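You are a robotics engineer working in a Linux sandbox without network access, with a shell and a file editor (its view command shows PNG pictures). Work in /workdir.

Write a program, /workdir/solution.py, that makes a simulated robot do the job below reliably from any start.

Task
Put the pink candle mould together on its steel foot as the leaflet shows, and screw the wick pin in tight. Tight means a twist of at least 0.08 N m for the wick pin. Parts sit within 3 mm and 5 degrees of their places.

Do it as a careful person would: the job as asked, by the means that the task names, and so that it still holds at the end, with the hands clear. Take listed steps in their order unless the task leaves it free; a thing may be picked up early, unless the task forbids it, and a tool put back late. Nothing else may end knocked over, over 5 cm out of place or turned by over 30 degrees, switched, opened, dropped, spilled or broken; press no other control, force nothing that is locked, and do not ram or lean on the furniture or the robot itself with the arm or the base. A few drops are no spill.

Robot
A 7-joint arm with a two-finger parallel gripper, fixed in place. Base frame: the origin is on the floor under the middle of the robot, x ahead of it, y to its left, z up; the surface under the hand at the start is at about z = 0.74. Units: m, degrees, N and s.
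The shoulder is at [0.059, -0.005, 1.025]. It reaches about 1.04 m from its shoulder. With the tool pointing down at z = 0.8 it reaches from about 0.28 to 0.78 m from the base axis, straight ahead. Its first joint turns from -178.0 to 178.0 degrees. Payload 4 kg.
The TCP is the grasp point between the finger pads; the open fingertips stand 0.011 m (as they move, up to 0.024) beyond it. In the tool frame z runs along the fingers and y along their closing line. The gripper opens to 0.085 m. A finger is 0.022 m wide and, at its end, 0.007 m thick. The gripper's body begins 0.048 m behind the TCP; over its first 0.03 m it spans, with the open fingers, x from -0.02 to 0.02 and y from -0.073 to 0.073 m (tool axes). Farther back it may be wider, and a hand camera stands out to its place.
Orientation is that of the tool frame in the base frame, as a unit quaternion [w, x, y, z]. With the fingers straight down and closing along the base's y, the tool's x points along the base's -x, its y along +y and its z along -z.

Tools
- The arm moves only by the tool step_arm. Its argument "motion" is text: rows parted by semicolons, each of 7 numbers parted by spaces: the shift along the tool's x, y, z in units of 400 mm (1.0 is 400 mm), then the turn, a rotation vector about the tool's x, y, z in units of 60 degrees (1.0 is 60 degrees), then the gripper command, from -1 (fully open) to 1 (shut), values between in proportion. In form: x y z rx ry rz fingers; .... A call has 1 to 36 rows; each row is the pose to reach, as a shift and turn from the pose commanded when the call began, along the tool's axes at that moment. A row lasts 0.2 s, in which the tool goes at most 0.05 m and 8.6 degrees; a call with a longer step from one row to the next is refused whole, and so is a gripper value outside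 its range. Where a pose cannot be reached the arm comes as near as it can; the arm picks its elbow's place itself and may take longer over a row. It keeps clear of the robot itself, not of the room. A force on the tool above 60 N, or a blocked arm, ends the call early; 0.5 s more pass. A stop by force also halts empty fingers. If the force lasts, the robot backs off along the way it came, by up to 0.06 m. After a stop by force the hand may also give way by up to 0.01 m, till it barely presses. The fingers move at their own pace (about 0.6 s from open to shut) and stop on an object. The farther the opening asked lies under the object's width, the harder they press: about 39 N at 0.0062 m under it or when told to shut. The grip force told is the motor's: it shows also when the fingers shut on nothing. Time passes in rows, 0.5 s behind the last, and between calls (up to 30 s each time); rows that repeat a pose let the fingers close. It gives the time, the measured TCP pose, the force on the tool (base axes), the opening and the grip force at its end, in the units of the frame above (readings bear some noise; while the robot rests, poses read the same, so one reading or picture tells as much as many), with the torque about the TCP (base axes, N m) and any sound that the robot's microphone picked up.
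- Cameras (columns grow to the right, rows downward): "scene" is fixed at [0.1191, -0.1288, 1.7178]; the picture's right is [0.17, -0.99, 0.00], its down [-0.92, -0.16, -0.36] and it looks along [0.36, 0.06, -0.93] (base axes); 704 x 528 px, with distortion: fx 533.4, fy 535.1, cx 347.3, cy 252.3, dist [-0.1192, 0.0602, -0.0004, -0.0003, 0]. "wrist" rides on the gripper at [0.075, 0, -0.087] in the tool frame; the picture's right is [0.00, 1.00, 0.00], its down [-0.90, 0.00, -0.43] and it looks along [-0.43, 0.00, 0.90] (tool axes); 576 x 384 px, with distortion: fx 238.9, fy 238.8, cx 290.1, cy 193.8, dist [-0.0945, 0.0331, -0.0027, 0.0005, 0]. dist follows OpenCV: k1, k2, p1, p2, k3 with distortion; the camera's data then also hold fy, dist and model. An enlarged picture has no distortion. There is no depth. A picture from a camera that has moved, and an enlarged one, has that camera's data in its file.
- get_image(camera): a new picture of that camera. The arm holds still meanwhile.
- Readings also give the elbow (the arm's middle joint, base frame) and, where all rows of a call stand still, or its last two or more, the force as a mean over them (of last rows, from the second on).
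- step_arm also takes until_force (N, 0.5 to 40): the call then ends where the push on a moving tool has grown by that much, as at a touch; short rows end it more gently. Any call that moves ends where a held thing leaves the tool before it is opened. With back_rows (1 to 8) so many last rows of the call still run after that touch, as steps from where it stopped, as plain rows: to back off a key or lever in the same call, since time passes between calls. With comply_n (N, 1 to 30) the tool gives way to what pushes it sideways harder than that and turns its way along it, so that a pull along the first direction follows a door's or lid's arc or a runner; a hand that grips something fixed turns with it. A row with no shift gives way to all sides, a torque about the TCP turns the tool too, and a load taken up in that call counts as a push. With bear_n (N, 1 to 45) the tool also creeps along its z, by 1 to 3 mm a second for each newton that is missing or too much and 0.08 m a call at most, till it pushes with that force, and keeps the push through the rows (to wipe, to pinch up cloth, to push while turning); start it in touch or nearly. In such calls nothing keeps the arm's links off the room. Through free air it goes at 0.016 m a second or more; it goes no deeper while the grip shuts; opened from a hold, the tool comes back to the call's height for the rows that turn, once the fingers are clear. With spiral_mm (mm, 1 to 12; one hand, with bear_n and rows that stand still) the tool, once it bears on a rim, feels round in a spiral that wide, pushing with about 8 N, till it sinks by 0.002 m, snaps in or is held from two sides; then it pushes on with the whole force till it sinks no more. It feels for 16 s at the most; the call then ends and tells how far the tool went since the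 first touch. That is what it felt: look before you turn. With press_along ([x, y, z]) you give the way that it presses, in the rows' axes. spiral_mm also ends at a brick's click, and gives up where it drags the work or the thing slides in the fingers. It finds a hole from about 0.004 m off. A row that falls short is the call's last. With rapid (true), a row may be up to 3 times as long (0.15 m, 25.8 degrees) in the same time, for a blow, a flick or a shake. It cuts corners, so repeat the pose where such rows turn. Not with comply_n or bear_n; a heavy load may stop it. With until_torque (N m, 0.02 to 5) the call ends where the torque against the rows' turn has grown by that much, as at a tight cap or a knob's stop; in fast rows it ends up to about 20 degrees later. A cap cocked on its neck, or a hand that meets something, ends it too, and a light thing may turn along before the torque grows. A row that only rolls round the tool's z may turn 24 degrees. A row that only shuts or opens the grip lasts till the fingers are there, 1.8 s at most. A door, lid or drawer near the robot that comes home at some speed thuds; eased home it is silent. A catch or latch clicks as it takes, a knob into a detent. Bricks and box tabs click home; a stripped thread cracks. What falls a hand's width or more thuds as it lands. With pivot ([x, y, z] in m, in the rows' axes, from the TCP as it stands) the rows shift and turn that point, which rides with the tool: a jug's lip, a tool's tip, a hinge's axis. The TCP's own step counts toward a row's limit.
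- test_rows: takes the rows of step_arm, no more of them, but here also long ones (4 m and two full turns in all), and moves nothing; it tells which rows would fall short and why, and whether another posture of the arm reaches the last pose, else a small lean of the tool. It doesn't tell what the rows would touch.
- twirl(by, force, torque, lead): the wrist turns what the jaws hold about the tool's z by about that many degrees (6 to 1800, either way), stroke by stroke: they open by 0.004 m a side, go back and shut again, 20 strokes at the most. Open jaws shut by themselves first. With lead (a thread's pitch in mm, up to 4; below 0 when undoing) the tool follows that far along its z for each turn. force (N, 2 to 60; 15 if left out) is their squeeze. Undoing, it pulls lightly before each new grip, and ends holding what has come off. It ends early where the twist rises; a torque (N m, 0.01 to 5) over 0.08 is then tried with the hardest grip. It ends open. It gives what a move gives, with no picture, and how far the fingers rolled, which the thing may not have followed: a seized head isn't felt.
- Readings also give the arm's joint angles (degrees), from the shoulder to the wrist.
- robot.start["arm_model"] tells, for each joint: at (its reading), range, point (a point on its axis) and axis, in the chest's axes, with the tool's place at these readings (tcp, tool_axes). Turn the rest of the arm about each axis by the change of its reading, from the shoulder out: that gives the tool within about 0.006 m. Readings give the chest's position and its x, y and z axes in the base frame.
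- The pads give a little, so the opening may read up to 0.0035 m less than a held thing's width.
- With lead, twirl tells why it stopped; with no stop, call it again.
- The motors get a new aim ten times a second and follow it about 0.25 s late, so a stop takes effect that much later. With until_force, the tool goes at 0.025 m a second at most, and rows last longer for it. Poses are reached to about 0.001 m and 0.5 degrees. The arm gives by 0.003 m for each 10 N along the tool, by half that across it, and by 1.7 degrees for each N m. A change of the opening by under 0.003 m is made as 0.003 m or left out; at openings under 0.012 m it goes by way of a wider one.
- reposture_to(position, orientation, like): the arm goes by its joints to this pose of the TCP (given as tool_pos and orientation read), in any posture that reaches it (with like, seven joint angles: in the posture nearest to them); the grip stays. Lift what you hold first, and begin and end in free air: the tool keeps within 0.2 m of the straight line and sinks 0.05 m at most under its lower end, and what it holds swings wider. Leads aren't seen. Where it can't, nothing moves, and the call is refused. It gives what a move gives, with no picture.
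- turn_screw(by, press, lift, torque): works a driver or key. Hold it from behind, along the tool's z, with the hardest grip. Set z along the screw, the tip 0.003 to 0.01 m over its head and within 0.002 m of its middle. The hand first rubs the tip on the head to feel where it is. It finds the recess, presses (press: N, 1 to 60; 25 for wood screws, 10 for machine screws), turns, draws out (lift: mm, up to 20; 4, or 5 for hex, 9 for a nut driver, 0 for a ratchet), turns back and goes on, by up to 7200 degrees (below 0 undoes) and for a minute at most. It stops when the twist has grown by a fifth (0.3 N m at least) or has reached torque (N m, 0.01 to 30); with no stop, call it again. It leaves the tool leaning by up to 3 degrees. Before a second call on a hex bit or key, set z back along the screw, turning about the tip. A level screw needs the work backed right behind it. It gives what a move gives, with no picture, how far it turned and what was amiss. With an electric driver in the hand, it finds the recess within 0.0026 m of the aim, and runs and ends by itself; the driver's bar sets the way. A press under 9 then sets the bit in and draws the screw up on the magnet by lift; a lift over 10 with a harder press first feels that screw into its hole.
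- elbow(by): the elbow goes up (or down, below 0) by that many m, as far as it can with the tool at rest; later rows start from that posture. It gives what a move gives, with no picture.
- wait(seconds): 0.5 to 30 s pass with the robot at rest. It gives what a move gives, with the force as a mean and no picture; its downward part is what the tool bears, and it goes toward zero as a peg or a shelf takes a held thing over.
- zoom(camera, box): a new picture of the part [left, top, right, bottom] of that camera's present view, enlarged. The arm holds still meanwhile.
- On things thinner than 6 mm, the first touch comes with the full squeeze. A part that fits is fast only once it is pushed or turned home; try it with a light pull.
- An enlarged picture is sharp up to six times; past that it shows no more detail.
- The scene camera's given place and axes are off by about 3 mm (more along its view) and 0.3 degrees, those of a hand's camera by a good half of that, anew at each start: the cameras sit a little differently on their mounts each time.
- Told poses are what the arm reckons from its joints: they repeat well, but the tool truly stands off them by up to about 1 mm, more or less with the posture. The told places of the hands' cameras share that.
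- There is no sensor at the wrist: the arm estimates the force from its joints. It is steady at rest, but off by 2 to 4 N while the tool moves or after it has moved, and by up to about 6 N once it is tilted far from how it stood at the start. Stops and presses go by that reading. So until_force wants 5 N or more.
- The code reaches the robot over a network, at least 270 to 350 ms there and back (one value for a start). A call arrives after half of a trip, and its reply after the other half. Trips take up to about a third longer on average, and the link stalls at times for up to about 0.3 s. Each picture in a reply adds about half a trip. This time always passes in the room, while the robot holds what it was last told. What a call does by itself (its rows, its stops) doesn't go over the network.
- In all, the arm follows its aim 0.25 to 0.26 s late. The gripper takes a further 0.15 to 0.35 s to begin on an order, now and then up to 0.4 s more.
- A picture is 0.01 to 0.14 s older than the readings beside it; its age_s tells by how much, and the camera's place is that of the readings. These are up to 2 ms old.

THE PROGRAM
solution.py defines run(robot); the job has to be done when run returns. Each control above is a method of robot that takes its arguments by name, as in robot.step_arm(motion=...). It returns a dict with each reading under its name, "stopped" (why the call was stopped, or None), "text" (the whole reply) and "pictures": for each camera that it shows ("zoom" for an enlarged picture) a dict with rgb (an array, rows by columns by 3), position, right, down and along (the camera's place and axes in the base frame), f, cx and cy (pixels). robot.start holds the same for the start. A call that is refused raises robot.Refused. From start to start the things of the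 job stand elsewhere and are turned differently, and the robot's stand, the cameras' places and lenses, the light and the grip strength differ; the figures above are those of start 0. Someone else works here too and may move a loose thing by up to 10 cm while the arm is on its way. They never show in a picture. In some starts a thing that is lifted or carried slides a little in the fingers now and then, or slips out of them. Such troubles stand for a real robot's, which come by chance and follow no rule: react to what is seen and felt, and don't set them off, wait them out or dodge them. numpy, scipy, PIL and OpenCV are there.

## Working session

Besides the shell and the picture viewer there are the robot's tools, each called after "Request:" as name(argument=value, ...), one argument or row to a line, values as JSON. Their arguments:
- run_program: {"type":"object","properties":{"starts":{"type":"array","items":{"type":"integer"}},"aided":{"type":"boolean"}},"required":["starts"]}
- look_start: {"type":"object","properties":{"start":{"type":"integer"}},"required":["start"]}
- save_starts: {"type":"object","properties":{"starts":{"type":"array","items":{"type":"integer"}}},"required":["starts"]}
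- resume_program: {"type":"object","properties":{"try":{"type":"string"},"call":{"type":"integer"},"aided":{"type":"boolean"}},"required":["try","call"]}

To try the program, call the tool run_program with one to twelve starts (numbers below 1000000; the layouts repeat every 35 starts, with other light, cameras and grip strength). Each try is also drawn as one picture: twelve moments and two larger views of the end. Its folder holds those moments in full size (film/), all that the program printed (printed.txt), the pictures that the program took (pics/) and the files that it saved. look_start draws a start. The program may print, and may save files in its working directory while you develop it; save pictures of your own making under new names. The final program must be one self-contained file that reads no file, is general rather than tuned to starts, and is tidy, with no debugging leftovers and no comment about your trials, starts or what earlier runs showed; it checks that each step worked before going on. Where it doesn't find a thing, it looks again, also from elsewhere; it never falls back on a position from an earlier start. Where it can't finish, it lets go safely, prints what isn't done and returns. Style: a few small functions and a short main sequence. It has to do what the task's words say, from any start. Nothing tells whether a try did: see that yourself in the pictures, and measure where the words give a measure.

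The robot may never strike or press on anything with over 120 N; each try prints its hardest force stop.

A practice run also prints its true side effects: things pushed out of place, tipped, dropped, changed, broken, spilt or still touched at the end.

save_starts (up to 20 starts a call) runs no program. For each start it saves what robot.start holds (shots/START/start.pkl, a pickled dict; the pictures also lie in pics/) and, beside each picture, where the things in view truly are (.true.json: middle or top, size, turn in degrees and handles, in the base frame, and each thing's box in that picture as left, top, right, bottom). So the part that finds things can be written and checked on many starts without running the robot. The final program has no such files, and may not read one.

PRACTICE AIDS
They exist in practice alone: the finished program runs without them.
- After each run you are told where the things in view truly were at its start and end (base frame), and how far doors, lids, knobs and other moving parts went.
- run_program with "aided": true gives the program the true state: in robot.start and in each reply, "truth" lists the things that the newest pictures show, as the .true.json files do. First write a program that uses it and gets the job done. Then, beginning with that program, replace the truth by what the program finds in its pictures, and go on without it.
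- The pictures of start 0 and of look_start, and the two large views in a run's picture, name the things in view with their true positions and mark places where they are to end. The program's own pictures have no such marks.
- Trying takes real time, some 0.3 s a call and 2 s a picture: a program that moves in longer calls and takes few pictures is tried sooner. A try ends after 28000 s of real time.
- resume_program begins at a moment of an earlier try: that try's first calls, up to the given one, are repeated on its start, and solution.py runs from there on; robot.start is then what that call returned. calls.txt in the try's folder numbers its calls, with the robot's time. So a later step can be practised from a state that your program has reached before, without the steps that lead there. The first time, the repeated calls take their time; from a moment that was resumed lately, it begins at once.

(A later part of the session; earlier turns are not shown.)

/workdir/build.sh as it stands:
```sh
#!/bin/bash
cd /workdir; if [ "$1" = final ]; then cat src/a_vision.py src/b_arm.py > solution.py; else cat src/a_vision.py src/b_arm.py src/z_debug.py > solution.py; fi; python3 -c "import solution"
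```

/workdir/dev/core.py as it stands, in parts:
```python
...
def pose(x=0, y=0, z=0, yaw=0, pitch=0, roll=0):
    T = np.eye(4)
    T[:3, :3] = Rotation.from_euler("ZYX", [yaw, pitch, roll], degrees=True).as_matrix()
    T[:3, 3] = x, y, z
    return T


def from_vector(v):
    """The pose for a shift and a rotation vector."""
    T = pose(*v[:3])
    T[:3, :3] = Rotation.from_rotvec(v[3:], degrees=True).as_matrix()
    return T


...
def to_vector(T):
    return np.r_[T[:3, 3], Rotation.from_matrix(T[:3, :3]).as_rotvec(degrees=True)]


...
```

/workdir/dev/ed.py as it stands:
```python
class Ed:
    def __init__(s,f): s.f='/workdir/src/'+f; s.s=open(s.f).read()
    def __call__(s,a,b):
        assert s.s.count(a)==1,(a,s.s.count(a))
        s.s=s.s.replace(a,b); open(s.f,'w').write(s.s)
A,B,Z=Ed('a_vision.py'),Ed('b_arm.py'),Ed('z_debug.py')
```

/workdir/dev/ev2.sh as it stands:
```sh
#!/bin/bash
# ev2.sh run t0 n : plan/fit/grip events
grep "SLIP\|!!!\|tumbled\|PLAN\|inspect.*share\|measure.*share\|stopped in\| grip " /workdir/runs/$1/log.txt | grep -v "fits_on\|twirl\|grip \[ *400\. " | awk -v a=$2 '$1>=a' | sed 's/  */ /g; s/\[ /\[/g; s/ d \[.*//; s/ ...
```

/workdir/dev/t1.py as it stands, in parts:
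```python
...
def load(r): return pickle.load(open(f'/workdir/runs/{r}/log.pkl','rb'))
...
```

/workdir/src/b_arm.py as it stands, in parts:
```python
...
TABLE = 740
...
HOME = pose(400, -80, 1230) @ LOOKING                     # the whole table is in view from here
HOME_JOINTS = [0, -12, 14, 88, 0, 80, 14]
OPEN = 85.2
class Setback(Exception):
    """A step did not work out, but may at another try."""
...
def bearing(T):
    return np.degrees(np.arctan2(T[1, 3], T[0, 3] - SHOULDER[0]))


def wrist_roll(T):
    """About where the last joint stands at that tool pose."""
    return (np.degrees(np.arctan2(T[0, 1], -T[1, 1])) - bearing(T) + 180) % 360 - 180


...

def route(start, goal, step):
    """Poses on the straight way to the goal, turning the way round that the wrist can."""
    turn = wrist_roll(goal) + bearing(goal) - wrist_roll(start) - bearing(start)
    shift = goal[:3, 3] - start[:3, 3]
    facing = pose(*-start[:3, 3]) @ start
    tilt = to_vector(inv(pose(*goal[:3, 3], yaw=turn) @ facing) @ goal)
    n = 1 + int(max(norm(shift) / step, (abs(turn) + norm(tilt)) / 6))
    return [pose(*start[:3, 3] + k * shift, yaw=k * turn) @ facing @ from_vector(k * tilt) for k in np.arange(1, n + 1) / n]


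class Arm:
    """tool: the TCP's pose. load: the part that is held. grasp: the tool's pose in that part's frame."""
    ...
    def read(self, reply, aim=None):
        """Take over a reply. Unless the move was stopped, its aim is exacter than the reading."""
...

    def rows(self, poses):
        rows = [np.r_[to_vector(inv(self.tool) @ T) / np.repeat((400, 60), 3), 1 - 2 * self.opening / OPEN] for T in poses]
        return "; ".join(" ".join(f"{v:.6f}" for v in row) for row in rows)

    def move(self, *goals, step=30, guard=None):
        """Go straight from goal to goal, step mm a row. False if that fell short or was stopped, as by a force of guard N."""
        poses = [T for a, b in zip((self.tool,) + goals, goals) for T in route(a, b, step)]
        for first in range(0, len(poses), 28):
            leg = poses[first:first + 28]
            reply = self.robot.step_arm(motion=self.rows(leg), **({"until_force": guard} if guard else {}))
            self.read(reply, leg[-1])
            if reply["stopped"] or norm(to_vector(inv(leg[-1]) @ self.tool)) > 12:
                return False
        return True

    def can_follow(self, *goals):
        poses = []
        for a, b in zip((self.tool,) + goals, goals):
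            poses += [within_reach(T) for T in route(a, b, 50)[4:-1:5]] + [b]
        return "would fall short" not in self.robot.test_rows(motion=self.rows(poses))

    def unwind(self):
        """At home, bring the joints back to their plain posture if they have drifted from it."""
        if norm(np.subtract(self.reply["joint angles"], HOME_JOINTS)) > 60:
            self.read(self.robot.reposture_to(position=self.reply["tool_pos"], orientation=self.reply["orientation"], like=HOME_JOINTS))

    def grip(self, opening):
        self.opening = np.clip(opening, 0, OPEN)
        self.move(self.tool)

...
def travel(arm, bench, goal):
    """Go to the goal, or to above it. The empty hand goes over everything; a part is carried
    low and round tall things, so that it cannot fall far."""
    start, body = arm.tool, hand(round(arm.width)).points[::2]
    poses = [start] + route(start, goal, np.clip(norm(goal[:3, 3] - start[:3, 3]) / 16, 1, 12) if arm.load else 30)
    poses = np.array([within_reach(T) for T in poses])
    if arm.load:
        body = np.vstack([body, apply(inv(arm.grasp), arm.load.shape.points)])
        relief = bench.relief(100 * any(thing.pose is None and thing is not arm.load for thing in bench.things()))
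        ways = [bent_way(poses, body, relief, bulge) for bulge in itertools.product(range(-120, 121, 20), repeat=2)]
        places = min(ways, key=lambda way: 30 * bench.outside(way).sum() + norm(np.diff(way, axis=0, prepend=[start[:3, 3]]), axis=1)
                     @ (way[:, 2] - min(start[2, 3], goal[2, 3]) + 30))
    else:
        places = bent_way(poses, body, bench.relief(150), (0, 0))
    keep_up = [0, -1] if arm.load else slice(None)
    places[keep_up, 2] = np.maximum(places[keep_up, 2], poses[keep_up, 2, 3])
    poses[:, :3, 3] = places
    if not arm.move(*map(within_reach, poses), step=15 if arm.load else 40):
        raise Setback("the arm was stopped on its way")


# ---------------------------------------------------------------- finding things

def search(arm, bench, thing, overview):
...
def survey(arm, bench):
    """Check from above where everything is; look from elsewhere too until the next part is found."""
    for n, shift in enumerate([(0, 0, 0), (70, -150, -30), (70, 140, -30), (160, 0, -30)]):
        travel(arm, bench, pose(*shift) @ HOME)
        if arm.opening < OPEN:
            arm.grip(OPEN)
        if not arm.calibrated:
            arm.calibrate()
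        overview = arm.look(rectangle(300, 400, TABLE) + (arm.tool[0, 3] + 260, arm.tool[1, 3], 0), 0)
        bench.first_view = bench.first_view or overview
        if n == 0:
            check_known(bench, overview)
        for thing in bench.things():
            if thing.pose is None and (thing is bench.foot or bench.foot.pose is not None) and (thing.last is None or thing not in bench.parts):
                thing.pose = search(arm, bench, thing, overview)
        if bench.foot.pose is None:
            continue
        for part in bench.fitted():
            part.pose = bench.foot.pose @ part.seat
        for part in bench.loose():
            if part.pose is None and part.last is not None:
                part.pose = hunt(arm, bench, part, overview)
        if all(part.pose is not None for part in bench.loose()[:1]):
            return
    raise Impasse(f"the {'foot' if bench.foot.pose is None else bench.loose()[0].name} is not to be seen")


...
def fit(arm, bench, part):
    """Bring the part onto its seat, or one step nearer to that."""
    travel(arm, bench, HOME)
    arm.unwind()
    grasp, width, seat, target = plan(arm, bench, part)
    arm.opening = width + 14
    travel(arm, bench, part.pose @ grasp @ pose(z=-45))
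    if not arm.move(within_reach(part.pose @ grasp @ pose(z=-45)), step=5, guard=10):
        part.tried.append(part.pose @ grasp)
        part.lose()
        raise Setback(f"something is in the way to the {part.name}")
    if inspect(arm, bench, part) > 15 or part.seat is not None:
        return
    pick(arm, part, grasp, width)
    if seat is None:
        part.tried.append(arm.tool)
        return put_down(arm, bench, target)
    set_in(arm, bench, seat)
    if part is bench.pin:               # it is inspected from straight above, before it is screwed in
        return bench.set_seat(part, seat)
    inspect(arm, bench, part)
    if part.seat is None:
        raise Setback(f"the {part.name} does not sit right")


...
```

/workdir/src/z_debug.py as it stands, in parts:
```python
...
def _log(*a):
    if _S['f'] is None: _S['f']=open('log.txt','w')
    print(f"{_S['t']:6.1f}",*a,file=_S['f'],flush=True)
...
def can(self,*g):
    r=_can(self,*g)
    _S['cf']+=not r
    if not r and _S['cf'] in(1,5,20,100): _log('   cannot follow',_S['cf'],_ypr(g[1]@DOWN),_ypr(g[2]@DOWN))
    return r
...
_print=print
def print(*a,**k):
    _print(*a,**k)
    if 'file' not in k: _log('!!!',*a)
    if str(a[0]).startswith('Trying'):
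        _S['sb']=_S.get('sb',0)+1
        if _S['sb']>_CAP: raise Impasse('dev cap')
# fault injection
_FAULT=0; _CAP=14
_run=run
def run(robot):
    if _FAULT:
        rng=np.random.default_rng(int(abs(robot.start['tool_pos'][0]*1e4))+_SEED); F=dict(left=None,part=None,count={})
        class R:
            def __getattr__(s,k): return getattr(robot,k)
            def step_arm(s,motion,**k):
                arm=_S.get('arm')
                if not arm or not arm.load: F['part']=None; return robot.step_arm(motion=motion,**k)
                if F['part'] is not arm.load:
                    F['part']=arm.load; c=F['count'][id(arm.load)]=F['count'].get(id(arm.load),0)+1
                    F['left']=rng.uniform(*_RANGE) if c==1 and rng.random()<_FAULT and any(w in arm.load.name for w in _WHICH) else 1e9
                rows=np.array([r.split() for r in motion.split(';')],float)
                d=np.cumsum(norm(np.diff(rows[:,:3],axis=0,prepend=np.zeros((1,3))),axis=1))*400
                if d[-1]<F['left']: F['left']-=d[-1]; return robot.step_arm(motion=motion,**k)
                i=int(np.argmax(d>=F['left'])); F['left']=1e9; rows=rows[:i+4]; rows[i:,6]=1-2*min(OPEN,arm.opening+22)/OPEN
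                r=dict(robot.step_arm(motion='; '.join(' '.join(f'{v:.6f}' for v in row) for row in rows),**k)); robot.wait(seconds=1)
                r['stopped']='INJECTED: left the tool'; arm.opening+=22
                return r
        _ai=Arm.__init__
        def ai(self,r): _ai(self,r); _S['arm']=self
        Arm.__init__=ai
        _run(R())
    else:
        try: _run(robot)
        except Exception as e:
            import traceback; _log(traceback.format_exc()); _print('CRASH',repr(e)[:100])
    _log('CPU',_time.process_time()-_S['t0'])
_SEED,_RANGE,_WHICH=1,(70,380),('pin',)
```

```bash
cd /workdir/dev; W=125 ./ev2.sh 024_start39 0 70 | grep -v " grip \|inspect" | head -32; grep -B2 "!!! Trying again: the arm" ../runs/024_start39/log.txt | sed 's/  */ /g' | cut -c1-260; echo; W=125 ./ev2.sh 024_start44 0 40 | grep -v "inspect" | head -22
```

```text
 23 PLAN mould half at [578 15 740 34 0 0 ] grasp [12 0 94 0 0 0 ] 35 lean 0 0 seat 4.6s
 45 SLIP at [592 -41 866 8 0 0] travel set_in w 25  the held thing left the tool; the commanded pose is now the measured one 
 45 !!! the mould half slipped out of the fingers.
 63  v013 find 485 pink share 0.60 [589 -17 782 20 0 0]
 98 PLAN mould half at [577 -22 740 20 0 0 ] grasp [12 0 94 0 0 0 ] 35 lean 0 0 seat 4.3s
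 117 SLIP at [591 -42 865 11 0 0 ] travel set_in w 25  the held thing left the tool; the commanded pose is now the measured o
 117 !!! the mould half slipped out of the fingers.
 135  v018 find 485 pink share 0.75 [583 -14 782 9 0 0 ]
 168 PLAN mould half at [571 -16 740 9 0 0 ] grasp [12 0 94 0 0 0 ] 35 lean 0 0 seat 3.9s
 191 locate v022 measure 485 pink share 0.79 [606 -169 883 -89 0 -179]
 195 locate v023 measure 485 pink share 0.80 [608 -151 872 -90 0 -179]
 200 set_in [608 -148 867 -90 0 0] ('OFF' ([0  0 -15 0 0 0])) w 34  the force on the tool changed by as much as was asked; th
 204 SLIP at [608 -154 875 -90 0 0] set_in fit w 25  the held thing left the tool; the commanded pose is now the measured one
 204 !!! the mould half slipped out of the fingers.
 222  v025 find 485 pink share 0.35 [606 -150 782 -88 2 0]
 256 PLAN mould half at [607 -135 756 -90 0 0 ] grasp [12 0 94 0 0 0 ] 35 lean 0 0 seat 4.3s
 278 PLAN mould half at [709 -294 740 92 0 0 ] grasp [12 0 94 0 0 0 ] 35 lean 0 0 seat 3.4s
 303 SLIP at [607 -103 883 89 0 0 ] travel set_in w 25 None []
 303 !!! the mould half slipped out of the fingers.
 304 travel [608 -102 884 89 0 0] ('OFF' ([42 22 401 20 -20  -88])) w 24  the held thing left the tool; the commanded pose is
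 304 !!! the arm was stopped on its way.
 322  v032 find 485 pink share 0.11 [583 -90 823 11 -4 86]
 364  v035 find 485 pink share 0.70 [592 -30 762 -88 73 174]
 401 PLAN mould half at [597 -66 785 -88 73 174] grasp [-2 0 15 0 80 180 ] 50 lean 7 10 ('table' ([633 4 768  180  90  0 ])) 
 450  v040 find 485 pink share 0.65 [588 4 755 -1 82 179]
 484 PLAN mould half at [628 3 773 -1 82 179] grasp [1 0 28 0 -50 0 ] 50 lean 47 50 ('table' ([572 4 739  0  0  0 ])) 3.1s
 551  v045 find 485 pink share 0.67 [585 3 782 0 0 0 ]
 589 PLAN mould half at [573 3 740 0 0 0 ] grasp [12 0 94 0 0 0 ] 35 lean 0 0 seat 4.3s
 612 locate v049 measure 485 pink share 0.68 [607 -103 883 89 0 -180 ]
 616 locate v050 measure 485 pink share 0.69 [607 -117 872 90 0 -179]
 635 PLAN blue band at [482 -11 740 116 0 0 ] grasp [0 0 20 -90 0 0 ] 62 lean 0 0 seat 5.0s
 663 locate v054 measure 332 blue share 0.74 [607 -135 882 0 0 179]
 303.8 !!! Trying again: the mould half slipped out of the fingers.
 304.5 travel [ 608.1 -102.6 884.3 89.8 -0.1 0.6] ('OFF', array([ 42.5, 22.6, 401.3, 20.1, -20. , -88.2])) w 24.8 F [0.7, -0.1, -1.3] j [ 12 47 43 77 -32 70 124] stopped in row 1: the held thing left the tool; the commanded pose is now the measured one 
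 304.5 !!! Trying again: the arm was stopped on its way.

 19 PLAN mould half at [664 13 740 -19 0 0 ] grasp [12 0 94 0 0 0 ] 35 lean 0 0 seat 4.7s
 38 grip [673 9 834 -20 0 0 ] w 34 
 44 locate v012 measure 485 pink share 0.79 [661 -167 883 -90 0 179]
 48 locate v013 measure 485 pink share 0.74 [658 -153 871 -90 0 179]
 54 grip [658 -149 851 -89 0 0 ] w 46 
 64 grip [398 -81 1229 0 -25 0] w 85 
 66 PLAN mould half at [749 -95 740 38 0 0 ] grasp [12 0 94 0 0 0 ] 35 lean 0 0 seat 4.8s
 85 grip [756 -86 834 39 0 0 ] w 34 
 90 locate v017 measure 485 pink share 0.19 [655 -97 873 89 2 179]
 90 !!! the mould half is not to be seen in the hand.
 92 SLIP at [658 -104 884 89 0 0 ] travel put_down w 25  the held thing left the tool; the commanded pose is now the measured
 92 !!! the mould half slipped out of the fingers.
 110  v019 find 485 pink share 0.14 [657 -81 793 -132 68 138]
 150  v022 find 485 pink share 0.75 [659 -37 765 -89 71 -179]
 183 PLAN mould half at [659 -73 790 -89 71 -179] grasp [-2 0 15 0 80 180 ] 50 lean 9 10 ('table' ([717 27 768  -150  90  0 ]
 203 grip [658 -58 787 -89 -8 0] w 50 
 214 grip [705 20 772 30 9 0] w 62 
 222 grip [399 -77 1231 0 -25 0] w 85 
 233  v027 find 485 pink share 0.73 [679 4 756 28 82 178]
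 266 PLAN mould half at [714 24 773 28 82 178] grasp [1 0 28 0 -50 0 ] 50 lean 47 50 ('table' ([665 -288 739  -30  0  0 ])) 3
 293 grip [688 10 767 -149 46 0] w 50 
 307 grip [666 -288 767 -30 -50 0] ('OFF' ([-2 0 0 0  0  0 ])) w 62 
```

```bash
cd /workdir/dev; cat > e.py <<'E'
from ed import *
Z("_FAULT=0; _CAP=14","_FAULT=0.6; _CAP=12")
Z("_SEED,_RANGE,_WHICH=1,(70,380),('pin',)","_SEED,_RANGE,_WHICH=2,(120,480),('band','funnel')")
Z("        _run(R())\n","""        try: _run(R())
        except Exception as e:
            import traceback; _log(traceback.format_exc()); _print('CRASH',repr(e)[:100])
""")
E
python3 e.py; cd ..; ./build.sh
```

```text
(no output)
```

Request:
run_program(
  starts=[48,49,50,51,52,53,54,71],
)

```text
start 48: the program ran to its end; ended at 958 s after 253 calls; force stops 0; side effects: none; picture: runs/031_start48/film.png
truly, at the start (base frame, m): pink mould half middle [0.761, -0.187, 0.786], turned 56.0 degrees; pink mould half middle [0.609, 0.232, 0.786], turned 33.0 degrees; blue mould band middle [0.518, 0.158, 0.746], turned -34.0 degrees; yellow mould band middle [0.651, -0.172, 0.746], turned 53.0 degrees; red mould band middle [0.53, 0.045, 0.746], turned -150.0 degrees; mould funnel middle [0.561, -0.19, 0.754], turned 125.0 degrees; wick pin middle [0.717, 0.191, 0.82], turned 29.0 degrees; orange hexagon wax melt middle [0.553, -0.4, 0.751], turned -73.0 degrees
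truly, at the end (base frame, m): pink mould half middle [0.658, -0.02, 0.802], turned 90.0 degrees; pink mould half middle [0.658, -0.049, 0.802], turned -90.0 degrees; blue mould band middle [0.658, -0.034, 0.792], turned -89.0 degrees; yellow mould band middle [0.658, -0.035, 0.812], turned -90.0 degrees; red mould band middle [0.658, -0.035, 0.832], turned 90.0 degrees; mould funnel middle [0.658, -0.035, 0.854], turned 90.0 degrees; wick pin middle [0.658, -0.035, 0.828], turned 1.0 degrees; steel mould foot middle [0.658, -0.035, 0.757], turned -90.0 degrees; leaflet middle [0.918, 0.014, 0.873], turned -87.0 degrees; pin stand middle [0.716, 0.192, 0.767], turned -61.0 degrees; clear ribboned lid middle [0.71, -0.362, 0.767], turned 1.0 degrees; orange hexagon wax melt middle [0.553, -0.4, 0.751], turned -73.0 degrees
Trying again: the blue band slipped out of the fingers.
Trying again: the yellow band slipped out of the fingers.
Trying again: it found no way there; nothing moved.
Trying again: the red band slipped out of the fingers.
The mould is together and the wick pin is tight.

start 49: the program ran to its end; ended at 864 s after 230 calls; force stops 0; side effects: none; picture: runs/031_start49/film.png
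truly, at the start (base frame, m): pink mould half middle [0.715, -0.285, 0.786], turned 50.0 degrees; pink mould half middle [0.468, -0.016, 0.786], turned 5.0 degrees; blue mould band middle [0.54, 0.184, 0.746], turned -155.0 degrees; yellow mould band middle [0.719, -0.082, 0.746], turned -86.0 degrees; red mould band middle [0.613, -0.018, 0.746], turned -9.0 degrees; mould funnel middle [0.49, -0.264, 0.754], turned -179.0 degrees; wick pin middle [0.668, 0.116, 0.82], turned 20.0 degrees; steel mould foot middle [0.608, -0.135, 0.757], turned -90.0 degrees
truly, at the end (base frame, m): pink mould half middle [0.608, -0.121, 0.802], turned 90.0 degrees; pink mould half middle [0.608, -0.15, 0.802], turned -90.0 degrees; blue mould band middle [0.608, -0.135, 0.792], turned 90.0 degrees; yellow mould band middle [0.609, -0.135, 0.812], turned -90.0 degrees; red mould band middle [0.608, -0.136, 0.832], turned -89.0 degrees; mould funnel middle [0.608, -0.135, 0.854], turned -90.0 degrees; wick pin middle [0.608, -0.135, 0.827], turned -3.0 degrees; steel mould foot middle [0.608, -0.135, 0.757], turned -90.0 degrees; leaflet middle [0.871, -0.07, 0.873], turned -92.0 degrees; pin stand middle [0.666, 0.117, 0.767], turned -70.0 degrees; clear ribboned lid middle [0.66, -0.462, 0.767], turned 1.0 degrees; orange hexagon wax melt middle [0.503, -0.5, 0.751], turned -73.0 degrees
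Trying again: the blue band slipped out of the fingers.
Trying again: the yellow band slipped out of the fingers.
Trying again: the red band slipped out of the fingers.
The mould is together and the wick pin is tight.

start 50: the program ran to its end; ended at 775 s after 203 calls; force stops 0; side effects: none; picture: runs/031_start50/film.png
truly, at the start (base frame, m): pink mould half middle [0.596, -0.157, 0.786], turned 42.0 degrees; pink mould half middle [0.718, -0.158, 0.786], turned -112.0 degrees; blue mould band middle [0.585, 0.162, 0.746], turned -130.0 degrees; yellow mould band middle [0.515, -0.227, 0.746], turned 88.0 degrees; red mould band middle [0.73, -0.02, 0.746], turned 28.0 degrees; mould funnel middle [0.492, -0.127, 0.754], turned 130.0 degrees; wick pin middle [0.693, 0.142, 0.82], turned -9.0 degrees; steel mould foot middle [0.608, -0.035, 0.757], turned -90.0 degrees
truly, at the end (base frame, m): pink mould half middle [0.608, -0.05, 0.802], turned -90.0 degrees; pink mould half middle [0.608, -0.021, 0.802], turned 90.0 degrees; blue mould band middle [0.608, -0.036, 0.792], turned 90.0 degrees; yellow mould band middle [0.609, -0.035, 0.812], turned 90.0 degrees; red mould band middle [0.608, -0.035, 0.832], turned -90.0 degrees; mould funnel middle [0.608, -0.036, 0.854], turned 90.0 degrees; wick pin middle [0.608, -0.035, 0.828], turned -28.0 degrees; steel mould foot middle [0.608, -0.035, 0.757], turned -90.0 degrees; pin stand middle [0.693, 0.144, 0.767], turned -99.0 degrees; leaflet middle [0.877, -0.053, 0.873], turned -90.0 degrees; clear ribboned lid middle [0.66, -0.362, 0.767], turned 1.0 degrees; orange hexagon wax melt middle [0.503, -0.4, 0.751], turned -73.0 degrees
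Trying again: the blue band is not where it was.
Trying again: the yellow band slipped out of the fingers.
The mould is together and the wick pin is tight.

start 51: the program ran to its end; ended at 774 s after 206 calls; force stops 0; side effects: none; picture: runs/031_start51/film.png
truly, at the start (base frame, m): pink mould half middle [0.642, -0.004, 0.786], turned 125.0 degrees; pink mould half middle [0.676, 0.081, 0.786], turned -97.0 degrees; blue mould band middle [0.493, -0.008, 0.746], turned -163.0 degrees; yellow mould band middle [0.593, -0.334, 0.746], turned -123.0 degrees; red mould band middle [0.425, -0.123, 0.746], turned -17.0 degrees; mould funnel middle [0.407, -0.239, 0.754], turned 110.0 degrees; wick pin middle [0.527, 0.086, 0.82], turned -16.0 degrees
truly, at the end (base frame, m): pink mould half middle [0.559, -0.121, 0.802], turned 90.0 degrees; pink mould half middle [0.559, -0.15, 0.802], turned -90.0 degrees; blue mould band middle [0.559, -0.135, 0.792], turned -89.0 degrees; yellow mould band middle [0.559, -0.135, 0.812], turned -90.0 degrees; red mould band middle [0.559, -0.135, 0.832], turned -90.0 degrees; mould funnel middle [0.558, -0.135, 0.854], turned 90.0 degrees; wick pin middle [0.558, -0.135, 0.828], turned -58.0 degrees; steel mould foot middle [0.558, -0.135, 0.757], turned -90.0 degrees; leaflet middle [0.823, -0.154, 0.873], turned -90.0 degrees; pin stand middle [0.527, 0.087, 0.767], turned -106.0 degrees; clear ribboned lid middle [0.61, -0.462, 0.767], turned 1.0 degrees; orange hexagon wax melt middle [0.453, -0.5, 0.751], turned -73.0 degrees
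Trying again: the yellow band slipped out of the fingers.
The mould is together and the wick pin is tight.

start 52: the program ran to its end; ended at 683 s after 192 calls; force stops 0; side effects: none; picture: runs/031_start52/film.png
truly, at the start (base frame, m): pink mould half middle [0.704, -0.18, 0.786], turned -2.0 degrees; pink mould half middle [0.693, -0.301, 0.786], turned -44.0 degrees; blue mould band middle [0.465, -0.07, 0.746], turned 79.0 degrees; yellow mould band middle [0.602, -0.269, 0.746], turned -76.0 degrees; red mould band middle [0.499, -0.17, 0.746], turned -66.0 degrees; mould funnel middle [0.653, 0.029, 0.754], turned 169.0 degrees; wick pin middle [0.496, 0.121, 0.82], turned -2.0 degrees; pin stand middle [0.495, 0.123, 0.767], turned -92.0 degrees
truly, at the end (base frame, m): pink mould half middle [0.608, -0.15, 0.802], turned -90.0 degrees; pink mould half middle [0.608, -0.12, 0.802], turned 90.0 degrees; blue mould band middle [0.608, -0.135, 0.792], turned 90.0 degrees; yellow mould band middle [0.608, -0.135, 0.812], turned -90.0 degrees; red mould band middle [0.608, -0.135, 0.832], turned -90.0 degrees; mould funnel middle [0.608, -0.135, 0.854], turned 90.0 degrees; wick pin middle [0.608, -0.135, 0.828], turned -33.0 degrees; steel mould foot middle [0.608, -0.135, 0.757], turned -90.0 degrees; leaflet middle [0.857, -0.1, 0.873], turned -93.0 degrees; pin stand middle [0.495, 0.123, 0.767], turned -92.0 degrees; clear ribboned lid middle [0.66, -0.462, 0.767], turned 1.0 degrees; orange hexagon wax melt middle [0.503, -0.5, 0.751], turned -73.0 degrees
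Trying again: the yellow band slipped out of the fingers.
Trying again: the funnel slipped out of the fingers.
The mould is together and the wick pin is tight.

start 53: the program ran to its end; ended at 585 s after 175 calls; force stops 0; side effects: none; picture: runs/031_start53/film.png
truly, at the start (base frame, m): pink mould half middle [0.561, -0.33, 0.786], turned 78.0 degrees; pink mould half middle [0.472, -0.321, 0.786], turned -37.0 degrees; blue mould band middle [0.543, -0.048, 0.746], turned 150.0 degrees; yellow mould band middle [0.713, -0.184, 0.746], turned -97.0 degrees; red mould band middle [0.649, -0.043, 0.746], turned -35.0 degrees; mould funnel middle [0.499, -0.419, 0.754], turned -165.0 degrees; wick pin middle [0.589, 0.081, 0.82], turned 27.0 degrees; steel mould foot middle [0.608, -0.185, 0.757], turned -90.0 degrees; orange hexagon wax melt middle [0.503, -0.55, 0.751], turned -73.0 degrees; clear ribboned lid middle [0.66, -0.512, 0.767], turned 1.0 degrees; purple triangle wax melt middle [0.536, -0.618, 0.751], turned -50.0 degrees
truly, at the end (base frame, m): pink mould half middle [0.609, -0.2, 0.802], turned -90.0 degrees; pink mould half middle [0.609, -0.171, 0.802], turned 90.0 degrees; blue mould band middle [0.609, -0.185, 0.792], turned 90.0 degrees; yellow mould band middle [0.609, -0.185, 0.812], turned -90.0 degrees; red mould band middle [0.609, -0.185, 0.832], turned -90.0 degrees; mould funnel middle [0.608, -0.185, 0.854], turned -90.0 degrees; wick pin middle [0.608, -0.185, 0.828], turned -1.0 degrees; steel mould foot middle [0.608, -0.185, 0.757], turned -90.0 degrees; leaflet middle [0.863, -0.142, 0.873], turned -91.0 degrees; pin stand middle [0.588, 0.083, 0.767], turned -63.0 degrees; clear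 ribboned lid middle [0.66, -0.512, 0.767], turned 1.0 degrees; orange hexagon wax melt middle [0.503, -0.55, 0.751], turned -73.0 degrees
The mould is together and the wick pin is tight.

start 54: the program ran to its end; ended at 19 s after 15 calls; force stops 0; side effects: none; picture: runs/031_start54/film.png
truly, at the start (base frame, m): pink mould half middle [0.596, -0.162, 0.786], turned 156.0 degrees; pink mould half middle [0.814, 0.113, 0.786], turned 169.0 degrees; blue mould band middle [0.566, 0.029, 0.746], turned -111.0 degrees; yellow mould band middle [0.767, -0.287, 0.746], turned 76.0 degrees; red mould band middle [0.606, 0.156, 0.746], turned 2.0 degrees; mould funnel middle [0.627, -0.27, 0.754], turned 89.0 degrees; wick pin middle [0.721, 0.08, 0.82], turned -18.0 degrees
truly, at the end (base frame, m): pink mould half middle [0.596, -0.162, 0.786], turned 156.0 degrees; pink mould half middle [0.814, 0.113, 0.786], turned 169.0 degrees; blue mould band middle [0.566, 0.029, 0.746], turned -111.0 degrees; yellow mould band middle [0.767, -0.287, 0.746], turned 76.0 degrees; red mould band middle [0.606, 0.156, 0.746], turned 2.0 degrees; mould funnel middle [0.627, -0.27, 0.754], turned 89.0 degrees; wick pin middle [0.721, 0.08, 0.82], turned -18.0 degrees
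Trying again: the arm was stopped on its way.
Trying again: the arm was stopped on its way.
Trying again: the arm was stopped on its way.
Trying again: the arm was stopped on its way.
Trying again: the arm was stopped on its way.
Trying again: the arm was stopped on its way.
Trying again: the arm was stopped on its way.
Trying again: the arm was stopped on its way.
Trying again: the arm was stopped on its way.
Trying again: the arm was stopped on its way.
Trying again: the arm was stopped on its way.
Trying again: the arm was stopped on its way.
Trying again: the arm was stopped on its way.
Stopped: dev cap. Not done: fitting the mould half, fitting the mould half, fitting the blue band, fitting the yellow band, fitting the red band, fitting the funnel, fitting the wick pin, tightening the wick pin.

start 71: the program ran to its end; ended at 632 s after 180 calls; force stops 0; side effects: none; picture: runs/031_start71/film.png
truly, at the start (base frame, m): pink mould half middle [0.585, -0.308, 0.786], turned 160.0 degrees; pink mould half middle [0.643, 0.171, 0.786], turned -151.0 degrees; blue mould band middle [0.63, 0.044, 0.746], turned -180.0 degrees; yellow mould band middle [0.684, -0.065, 0.746], turned 166.0 degrees; red mould band middle [0.596, -0.063, 0.746], turned 53.0 degrees; mould funnel middle [0.727, -0.368, 0.754], turned 35.0 degrees; wick pin middle [0.733, 0.031, 0.82], turned 17.0 degrees
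truly, at the end (base frame, m): pink mould half middle [0.708, -0.17, 0.802], turned 90.0 degrees; pink mould half middle [0.708, -0.199, 0.802], turned -90.0 degrees; blue mould band middle [0.708, -0.185, 0.792], turned 90.0 degrees; yellow mould band middle [0.708, -0.185, 0.812], turned -90.0 degrees; red mould band middle [0.708, -0.184, 0.832], turned 90.0 degrees; mould funnel middle [0.708, -0.185, 0.854], turned 90.0 degrees; wick pin middle [0.708, -0.185, 0.828], turned -1.0 degrees; steel mould foot middle [0.708, -0.185, 0.757], turned -90.0 degrees; leaflet middle [0.97, -0.159, 0.873], turned -88.0 degrees; pin stand middle [0.732, 0.032, 0.767], turned -73.0 degrees; clear ribboned lid middle [0.76, -0.512, 0.767], turned 1.0 degrees; orange hexagon wax melt middle [0.603, -0.55, 0.751], turned -73.0 degrees
Trying again: the funnel slipped out of the fingers.
The mould is together and the wick pin is tight.
```

```bash
cd /workdir; grep -v "refine\|!!!" runs/031_start54/log.txt | sed 's/  */ /g; s/array//; s/ F \[[^]]*\]//' | cut -c1-220 | head -5; grep -B2 -A3 "found no way" runs/031_start48/log.txt | sed 's/  */ /g; s/array//; s/ F \[[^]]*\]//' | cut -c1-200; python3 - <<'E'
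import pickle,os,numpy as np
import collections
rows=[]
for s in sorted(map(int,os.listdir('/workdir/shots'))):
    d=pickle.load(open(f'/workdir/shots/{s}/start.pkl','rb')); rows.append([s,*np.array(d['tool_pos'])*1000,*d['joint angles'],*d['orientation']])
r=np.array(rows); np.set_printoptions(precision=1,suppress=True,linewidth=200)
print(r.min(0)); print(r.max(0)); print(r[r[:,0]==54])
E
```

```text
 0.0 ai [ 435.2 -39.4 1128.9 179.9 0. -0. ] w 85.1 j [116 -34 81 83 34 100 150] 
 3.4 travel [ 427.1 -47. 1149.6 -142.8 -5. -0.1] ('OFF', ([-20.2, -30.4, 53.7, -21.5, -10.4, 99.5])) w 85.1 j [126 -44 70 78 44 118 175] 
 4.6 travel [ 426.5 -46.6 1148.3 -142.4 -5. -0.1] ('OFF', ([-11.9, -34.4, 81.1, -34.9, -9.2, 133.2])) w 85.1 j [126 -44 70 78 44 117 176] 
 5.9 travel [ 426.4 -46.3 1147.4 -142.1 -5. 0.5] ('OFF', ([-12.3, -34.6, 81.9, -34.5, -8.5, 132.8])) w 85.1 j [126 -44 70 78 44 117 176] 
 7.1 travel [ 425.4 -45.3 1147.4 -141.4 -5. 0.4] ('OFF', ([-13.3, -35.5, 81.4, -34.4, -8.6, 132.2])) w 85.1 j [126 -44 70 79 44 117 176] 
 429.9 locate_tumbled v041 find 292 yellow share 0.57 [562.1 165.5 746.5 29.9 0.3 -0.2] d [-11.3 -12.4 -11.4 -20.8 63.8 85.8]
 463.2 travel [ 400. -80. 1230. 0. -25. -0.] w 85.2 j [ -89 37 -134 87 -136 -96 148] 
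 463.2 !!! Trying again: it found no way there; nothing moved.
 464.7 travel [ 400. -80. 1230. 0. -25. -0.] w 85.2 j [ -89 37 -134 87 -136 -96 148] 
 464.7 refine v044 is_there 2270 brass share 0.48 [659.2 -35.4 740. 90.2 0. -0. ] d [ 0.2 -0.9 0. -0. 0. 0.3]
 464.7 refine v044 is_there 295 wood share 0.75 [719.4 191.5 739.9 28.4 -0. -0. ] d [ 0.8 -0.7 0. -0. -0. -0.1]
[   0.   245.8 -371.1 1035.6 -119.7  -33.6  -96.    63.6  -36.9   74.7 -160.9   -0.    -0.     1.    -0. ]
[3519.   523.   324.1 1143.6  131.    37.2   94.4   94.    37.1  100.4  154.3    0.     0.     1.     0. ]
[[  54.   435.2  -39.4 1128.9  116.4  -33.6   81.2   83.4   33.8  100.3  149.9    0.     0.     1.     0. ]]
```

```bash
cd /workdir; awk '$1>395 && $1<520' runs/031_start48/log.txt | grep " j \[" | sed 's/  */ /g; s/array//; s/ F \[[^]]*\]//; s/(.OFF.*)) //; s/ w [0-9.]*//' | cut -c1-120 | head -24; grep -n "reposture" runs/031_start48/calls.txt | cut -c1-150; echo; grep -h "unwind" runs/024*/log.txt runs/031*/log.txt | wc -l
```

```text
 400.8 travel [611.7 117.2 782.4 40.9 -33.9 0. ] j [-23 51 -36 111 -65 -4 112] 
 403.6 travel [546.9 157.8 802.9 30. -50. 0. ] j [-36 77 -68 136 -27 -60 83] 
 407.0 put_down [546.9 157.8 765. 30. -50. -0. ] j [-35 83 -64 135 -20 -62 83] 
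 408.6 grip [546.9 157.8 765. 30. -50. -0. ] j [-35 83 -64 135 -20 -62 83] 
 410.4 release [517. 140.6 793.9 30. -50. -0. ] j [-38 79 -66 142 -23 -64 82] 
 416.6 travel [ 400. -80. 1230. 0. -25. -0.] j [ -92 35 -132 87 -138 -94 150] 
 418.0 grip [ 399.3 -80.8 1228.1 0. -25. -0. ] j [ -92 35 -132 87 -138 -94 150] 
 422.9 travel [ 520.2 270.4 1056. -0. -25. -0. ] j [ -1 30 -64 88 -128 -70 108] 
 427.0 travel [ 360.2 160.4 1056. 0. -25. -0. ] j [ -59 18 -119 117 -138 -65 104] 
 429.9 travel [ 520.2 50.4 1056. 0. -25. -0. ] j [ -53 33 -94 103 -127 -65 126] 
 463.2 travel [ 400. -80. 1230. 0. -25. -0.] j [ -89 37 -134 87 -136 -96 148] 
 464.7 travel [ 400. -80. 1230. 0. -25. -0.] j [ -89 37 -134 87 -136 -96 148] 
 466.9 travel [ 400. -80. 1230. 0. -25. -0.] j [ -89 37 -134 87 -136 -96 148] 
 483.9 fit [ 400.2 -78.8 1229.6 -0.1 -25.2 0.2] j [ 0 -12 15 88 -4 79 15] 
 493.9 travel [560.3 164.1 913.4 29.8 0. -0.1] j [18 36 0 81 0 63 12] 
 498.9 fit [562.1 165.4 808.6 29.9 0. -0. ] j [19 44 1 87 -1 49 13] 
 500.5 pick [560.6 165.4 808.6 29.9 0. -0. ] j [19 44 1 87 -1 49 13] 
 503.2 pick [560.6 165.4 763.6 29.9 0. -0. ] j [19 48 1 89 -1 43 13] 
 504.8 grip [560.6 165.4 763.6 29.9 0. -0. ] j [19 48 1 89 -1 43 13] 
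 511.4 travel [650. -18.8 886.1 -84.4 0. -0. ] j [ 13 48 31 68 -24 70 -66] 
 512.6 travel [658.2 -35.6 886.1 -90.1 0. -0. ] j [ 11 50 32 65 -26 72 -71] 
 514.9 set_in [658.6 -35.9 885.7 -89.8 0.6 -0. ] j [ 11 49 32 66 -26 71 -70] 
 516.3 set_in [658.6 -35.9 875.6 -89.8 0.6 -0. ] j [ 11 50 32 67 -26 70 -69] 
 518.7 set_in [658.5 -35.9 875.8 -89.7 0.4 0.1] j [ 11 50 32 67 -26 70 -70] 
142:142 483.9 s reposture_to
204:204 663.3 s reposture_to

0
```

```bash
cd /workdir/dev; cat > e.py <<'E'
from ed import *
B('''def wrist_roll(T):
    """About where the last joint stands at that tool pose."""
    return (np.degrees(np.arctan2(T[0, 1], -T[1, 1])) - bearing(T) + 180) % 360 - 180
''','''def wrist_roll(T, offset=0):
    """About where the last joint stands at that tool pose. The offset is 0 in the arm's plain posture."""
    return (np.degrees(np.arctan2(T[0, 1], -T[1, 1])) - bearing(T) + offset + 180) % 360 - 180
''')
B('''def route(start, goal, step):
    """Poses on the straight way to the goal, turning the way round that the wrist can."""
    turn = wrist_roll(goal) + bearing(goal) - wrist_roll(start) - bearing(start)
    shift = goal[:3, 3] - start[:3, 3]
    facing = pose(*-start[:3, 3]) @ start
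    tilt = to_vector(inv(pose(*goal[:3, 3], yaw=turn) @ facing) @ goal)
    n = 1 + int(max(norm(shift) / step, (abs(turn) + norm(tilt)) / 6))
    return [pose(*start[:3, 3] + k * shift, yaw=k * turn) @ facing @ from_vector(k * tilt) for k in np.arange(1, n + 1) / n]


''','')
B('''    def rows(self, poses):''','''    def route(self, start, goal, step):
        """Poses on the straight way to the goal. A wide turn goes the way round that the wrist can."""
        offset = self.reply["joint angles"][6] - wrist_roll(self.tool)
        turn = wrist_roll(goal, offset) + bearing(goal) - wrist_roll(start, offset) - bearing(start)
        turn -= 360 * np.sign(turn) * (abs(turn) > 345)
        shift, facing = goal[:3, 3] - start[:3, 3], pose(*-start[:3, 3]) @ start
        tilt = to_vector(inv(pose(*goal[:3, 3], yaw=turn) @ facing) @ goal)
        n = 1 + int(max(norm(shift) / step, (abs(turn) + norm(tilt)) / 6))
        return [pose(*start[:3, 3] + k * shift, yaw=k * turn) @ facing @ from_vector(k * tilt) for k in np.arange(1, n + 1) / n]

    def rows(self, poses):''')
B("for T in route(a, b, step)]","for T in self.route(a, b, step)]")
B("for T in route(a, b, 50)[4:-1:5]]","for T in self.route(a, b, 50)[4:-1:5]]")
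B("poses = [start] + route(start","poses = [start] + arm.route(start")
B('''    def unwind(self):
        """At home, bring the joints back to their plain posture if they have drifted from it."""
        if norm(np.subtract(self.reply["joint angles"], HOME_JOINTS)) > 60:
            self.read(self.robot.reposture_to(position=self.reply["tool_pos"], orientation=self.reply["orientation"], like=HOME_JOINTS))

''','')
B('''# ---------------------------------------------------------------- finding things
''','''def go_home(arm, bench):
    """Go home, and bring the joints back to their plain posture if they have drifted from it."""
    with contextlib.suppress(Setback):
        travel(arm, bench, HOME)
    if arm.tool[2, 3] < TABLE + 200:
        raise Setback("the arm was stopped on its way home")
    if norm(np.subtract(arm.reply["joint angles"], HOME_JOINTS)) > 60:
        orientation = np.roll(Rotation.from_matrix(HOME[:3, :3]).as_quat(), 1).tolist()
        arm.read(arm.robot.reposture_to(position=(HOME[:3, 3] / 1000).tolist(), orientation=orientation, like=HOME_JOINTS))


# ---------------------------------------------------------------- finding things
''')
B('''    travel(arm, bench, HOME)
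    arm.unwind()
''','''    go_home(arm, bench)
''')
B('''    for n, shift in enumerate([(0, 0, 0), (70, -150, -30), (70, 140, -30), (160, 0, -30)]):
        travel(arm, bench, pose(*shift) @ HOME)
        if arm.opening < OPEN:
            arm.grip(OPEN)
''','''    go_home(arm, bench)
    arm.opening = OPEN
    for n, shift in enumerate([(0, 0, 0), (70, -150, -30), (70, 140, -30), (160, 0, -30)]):
        arm.move(pose(*shift) @ HOME)
''')
Z("_FAULT=0.6; _CAP=12","_FAULT=0.7; _CAP=12")
Z("_SEED,_RANGE,_WHICH=2,(120,480),('band','funnel')","_SEED,_RANGE,_WHICH=3,(150,430),('half','funnel','pin')")
E
python3 e.py; cd ..; ./build.sh; sed -n '/^def survey/,/^def sight_foot/p' src/b_arm.py
```

```text
def survey(arm, bench):
    """Check from above where everything is; look from elsewhere too until the next part is found."""
    go_home(arm, bench)
    arm.opening = OPEN
    for n, shift in enumerate([(0, 0, 0), (70, -150, -30), (70, 140, -30), (160, 0, -30)]):
        arm.move(pose(*shift) @ HOME)
        if not arm.calibrated:
            arm.calibrate()
        overview = arm.look(rectangle(300, 400, TABLE) + (arm.tool[0, 3] + 260, arm.tool[1, 3], 0), 0)
        bench.first_view = bench.first_view or overview
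        if n == 0:
            check_known(bench, overview)
        for thing in bench.things():
            if thing.pose is None and (thing is bench.foot or bench.foot.pose is not None) and (thing.last is None or thing not in bench.parts):
                thing.pose = search(arm, bench, thing, overview)
        if bench.foot.pose is None:
            continue
        for part in bench.fitted():
            part.pose = bench.foot.pose @ part.seat
        for part in bench.loose():
            if part.pose is None and part.last is not None:
                part.pose = hunt(arm, bench, part, overview)
        if all(part.pose is not None for part in bench.loose()[:1]):
            return
    raise Impasse(f"the {'foot' if bench.foot.pose is None else bench.loose()[0].name} is not to be seen")


def sight_foot(arm, bench, shape, radius):
```

```bash
cd /workdir/dev; cat > e.py <<'E'
from ed import *
B("        arm.move(pose(*shift) @ HOME)\n","        travel(arm, bench, pose(*shift) @ HOME)\n")
E
python3 e.py; cd ..; ./build.sh
```

```text
(no output)
```

Request:
run_program(
  starts=[54],
)

```text
start 54: the program ran to its end; ended at 756 s after 209 calls; force stops 0; side effects: none; picture: runs/032_start54/film.png
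truly, at the start (base frame, m): pink mould half middle [0.596, -0.162, 0.786], turned 156.0 degrees; pink mould half middle [0.814, 0.113, 0.786], turned 169.0 degrees; blue mould band middle [0.566, 0.029, 0.746], turned -111.0 degrees; yellow mould band middle [0.767, -0.287, 0.746], turned 76.0 degrees; red mould band middle [0.606, 0.156, 0.746], turned 2.0 degrees; mould funnel middle [0.627, -0.27, 0.754], turned 89.0 degrees; wick pin middle [0.721, 0.08, 0.82], turned -18.0 degrees
truly, at the end (base frame, m): pink mould half middle [0.709, -0.07, 0.802], turned 90.0 degrees; pink mould half middle [0.708, -0.099, 0.802], turned -90.0 degrees; blue mould band middle [0.709, -0.085, 0.792], turned -91.0 degrees; yellow mould band middle [0.708, -0.084, 0.812], turned 90.0 degrees; red mould band middle [0.709, -0.084, 0.832], turned -90.0 degrees; mould funnel middle [0.709, -0.084, 0.854], turned 90.0 degrees; wick pin middle [0.708, -0.085, 0.828], turned -30.0 degrees; steel mould foot middle [0.708, -0.085, 0.757], turned -90.0 degrees; pin stand middle [0.721, 0.082, 0.767], turned -108.0 degrees; leaflet middle [0.977, -0.095, 0.873], turned -89.0 degrees; clear ribboned lid middle [0.76, -0.412, 0.767], turned 1.0 degrees; orange hexagon wax melt middle [0.603, -0.45, 0.751], turned -73.0 degrees
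Trying again: the mould half slipped out of the fingers.
Trying again: the blue band slipped out of the fingers.
Trying again: the wick pin slipped out of the fingers.
The mould is together and the wick pin is tight.
```

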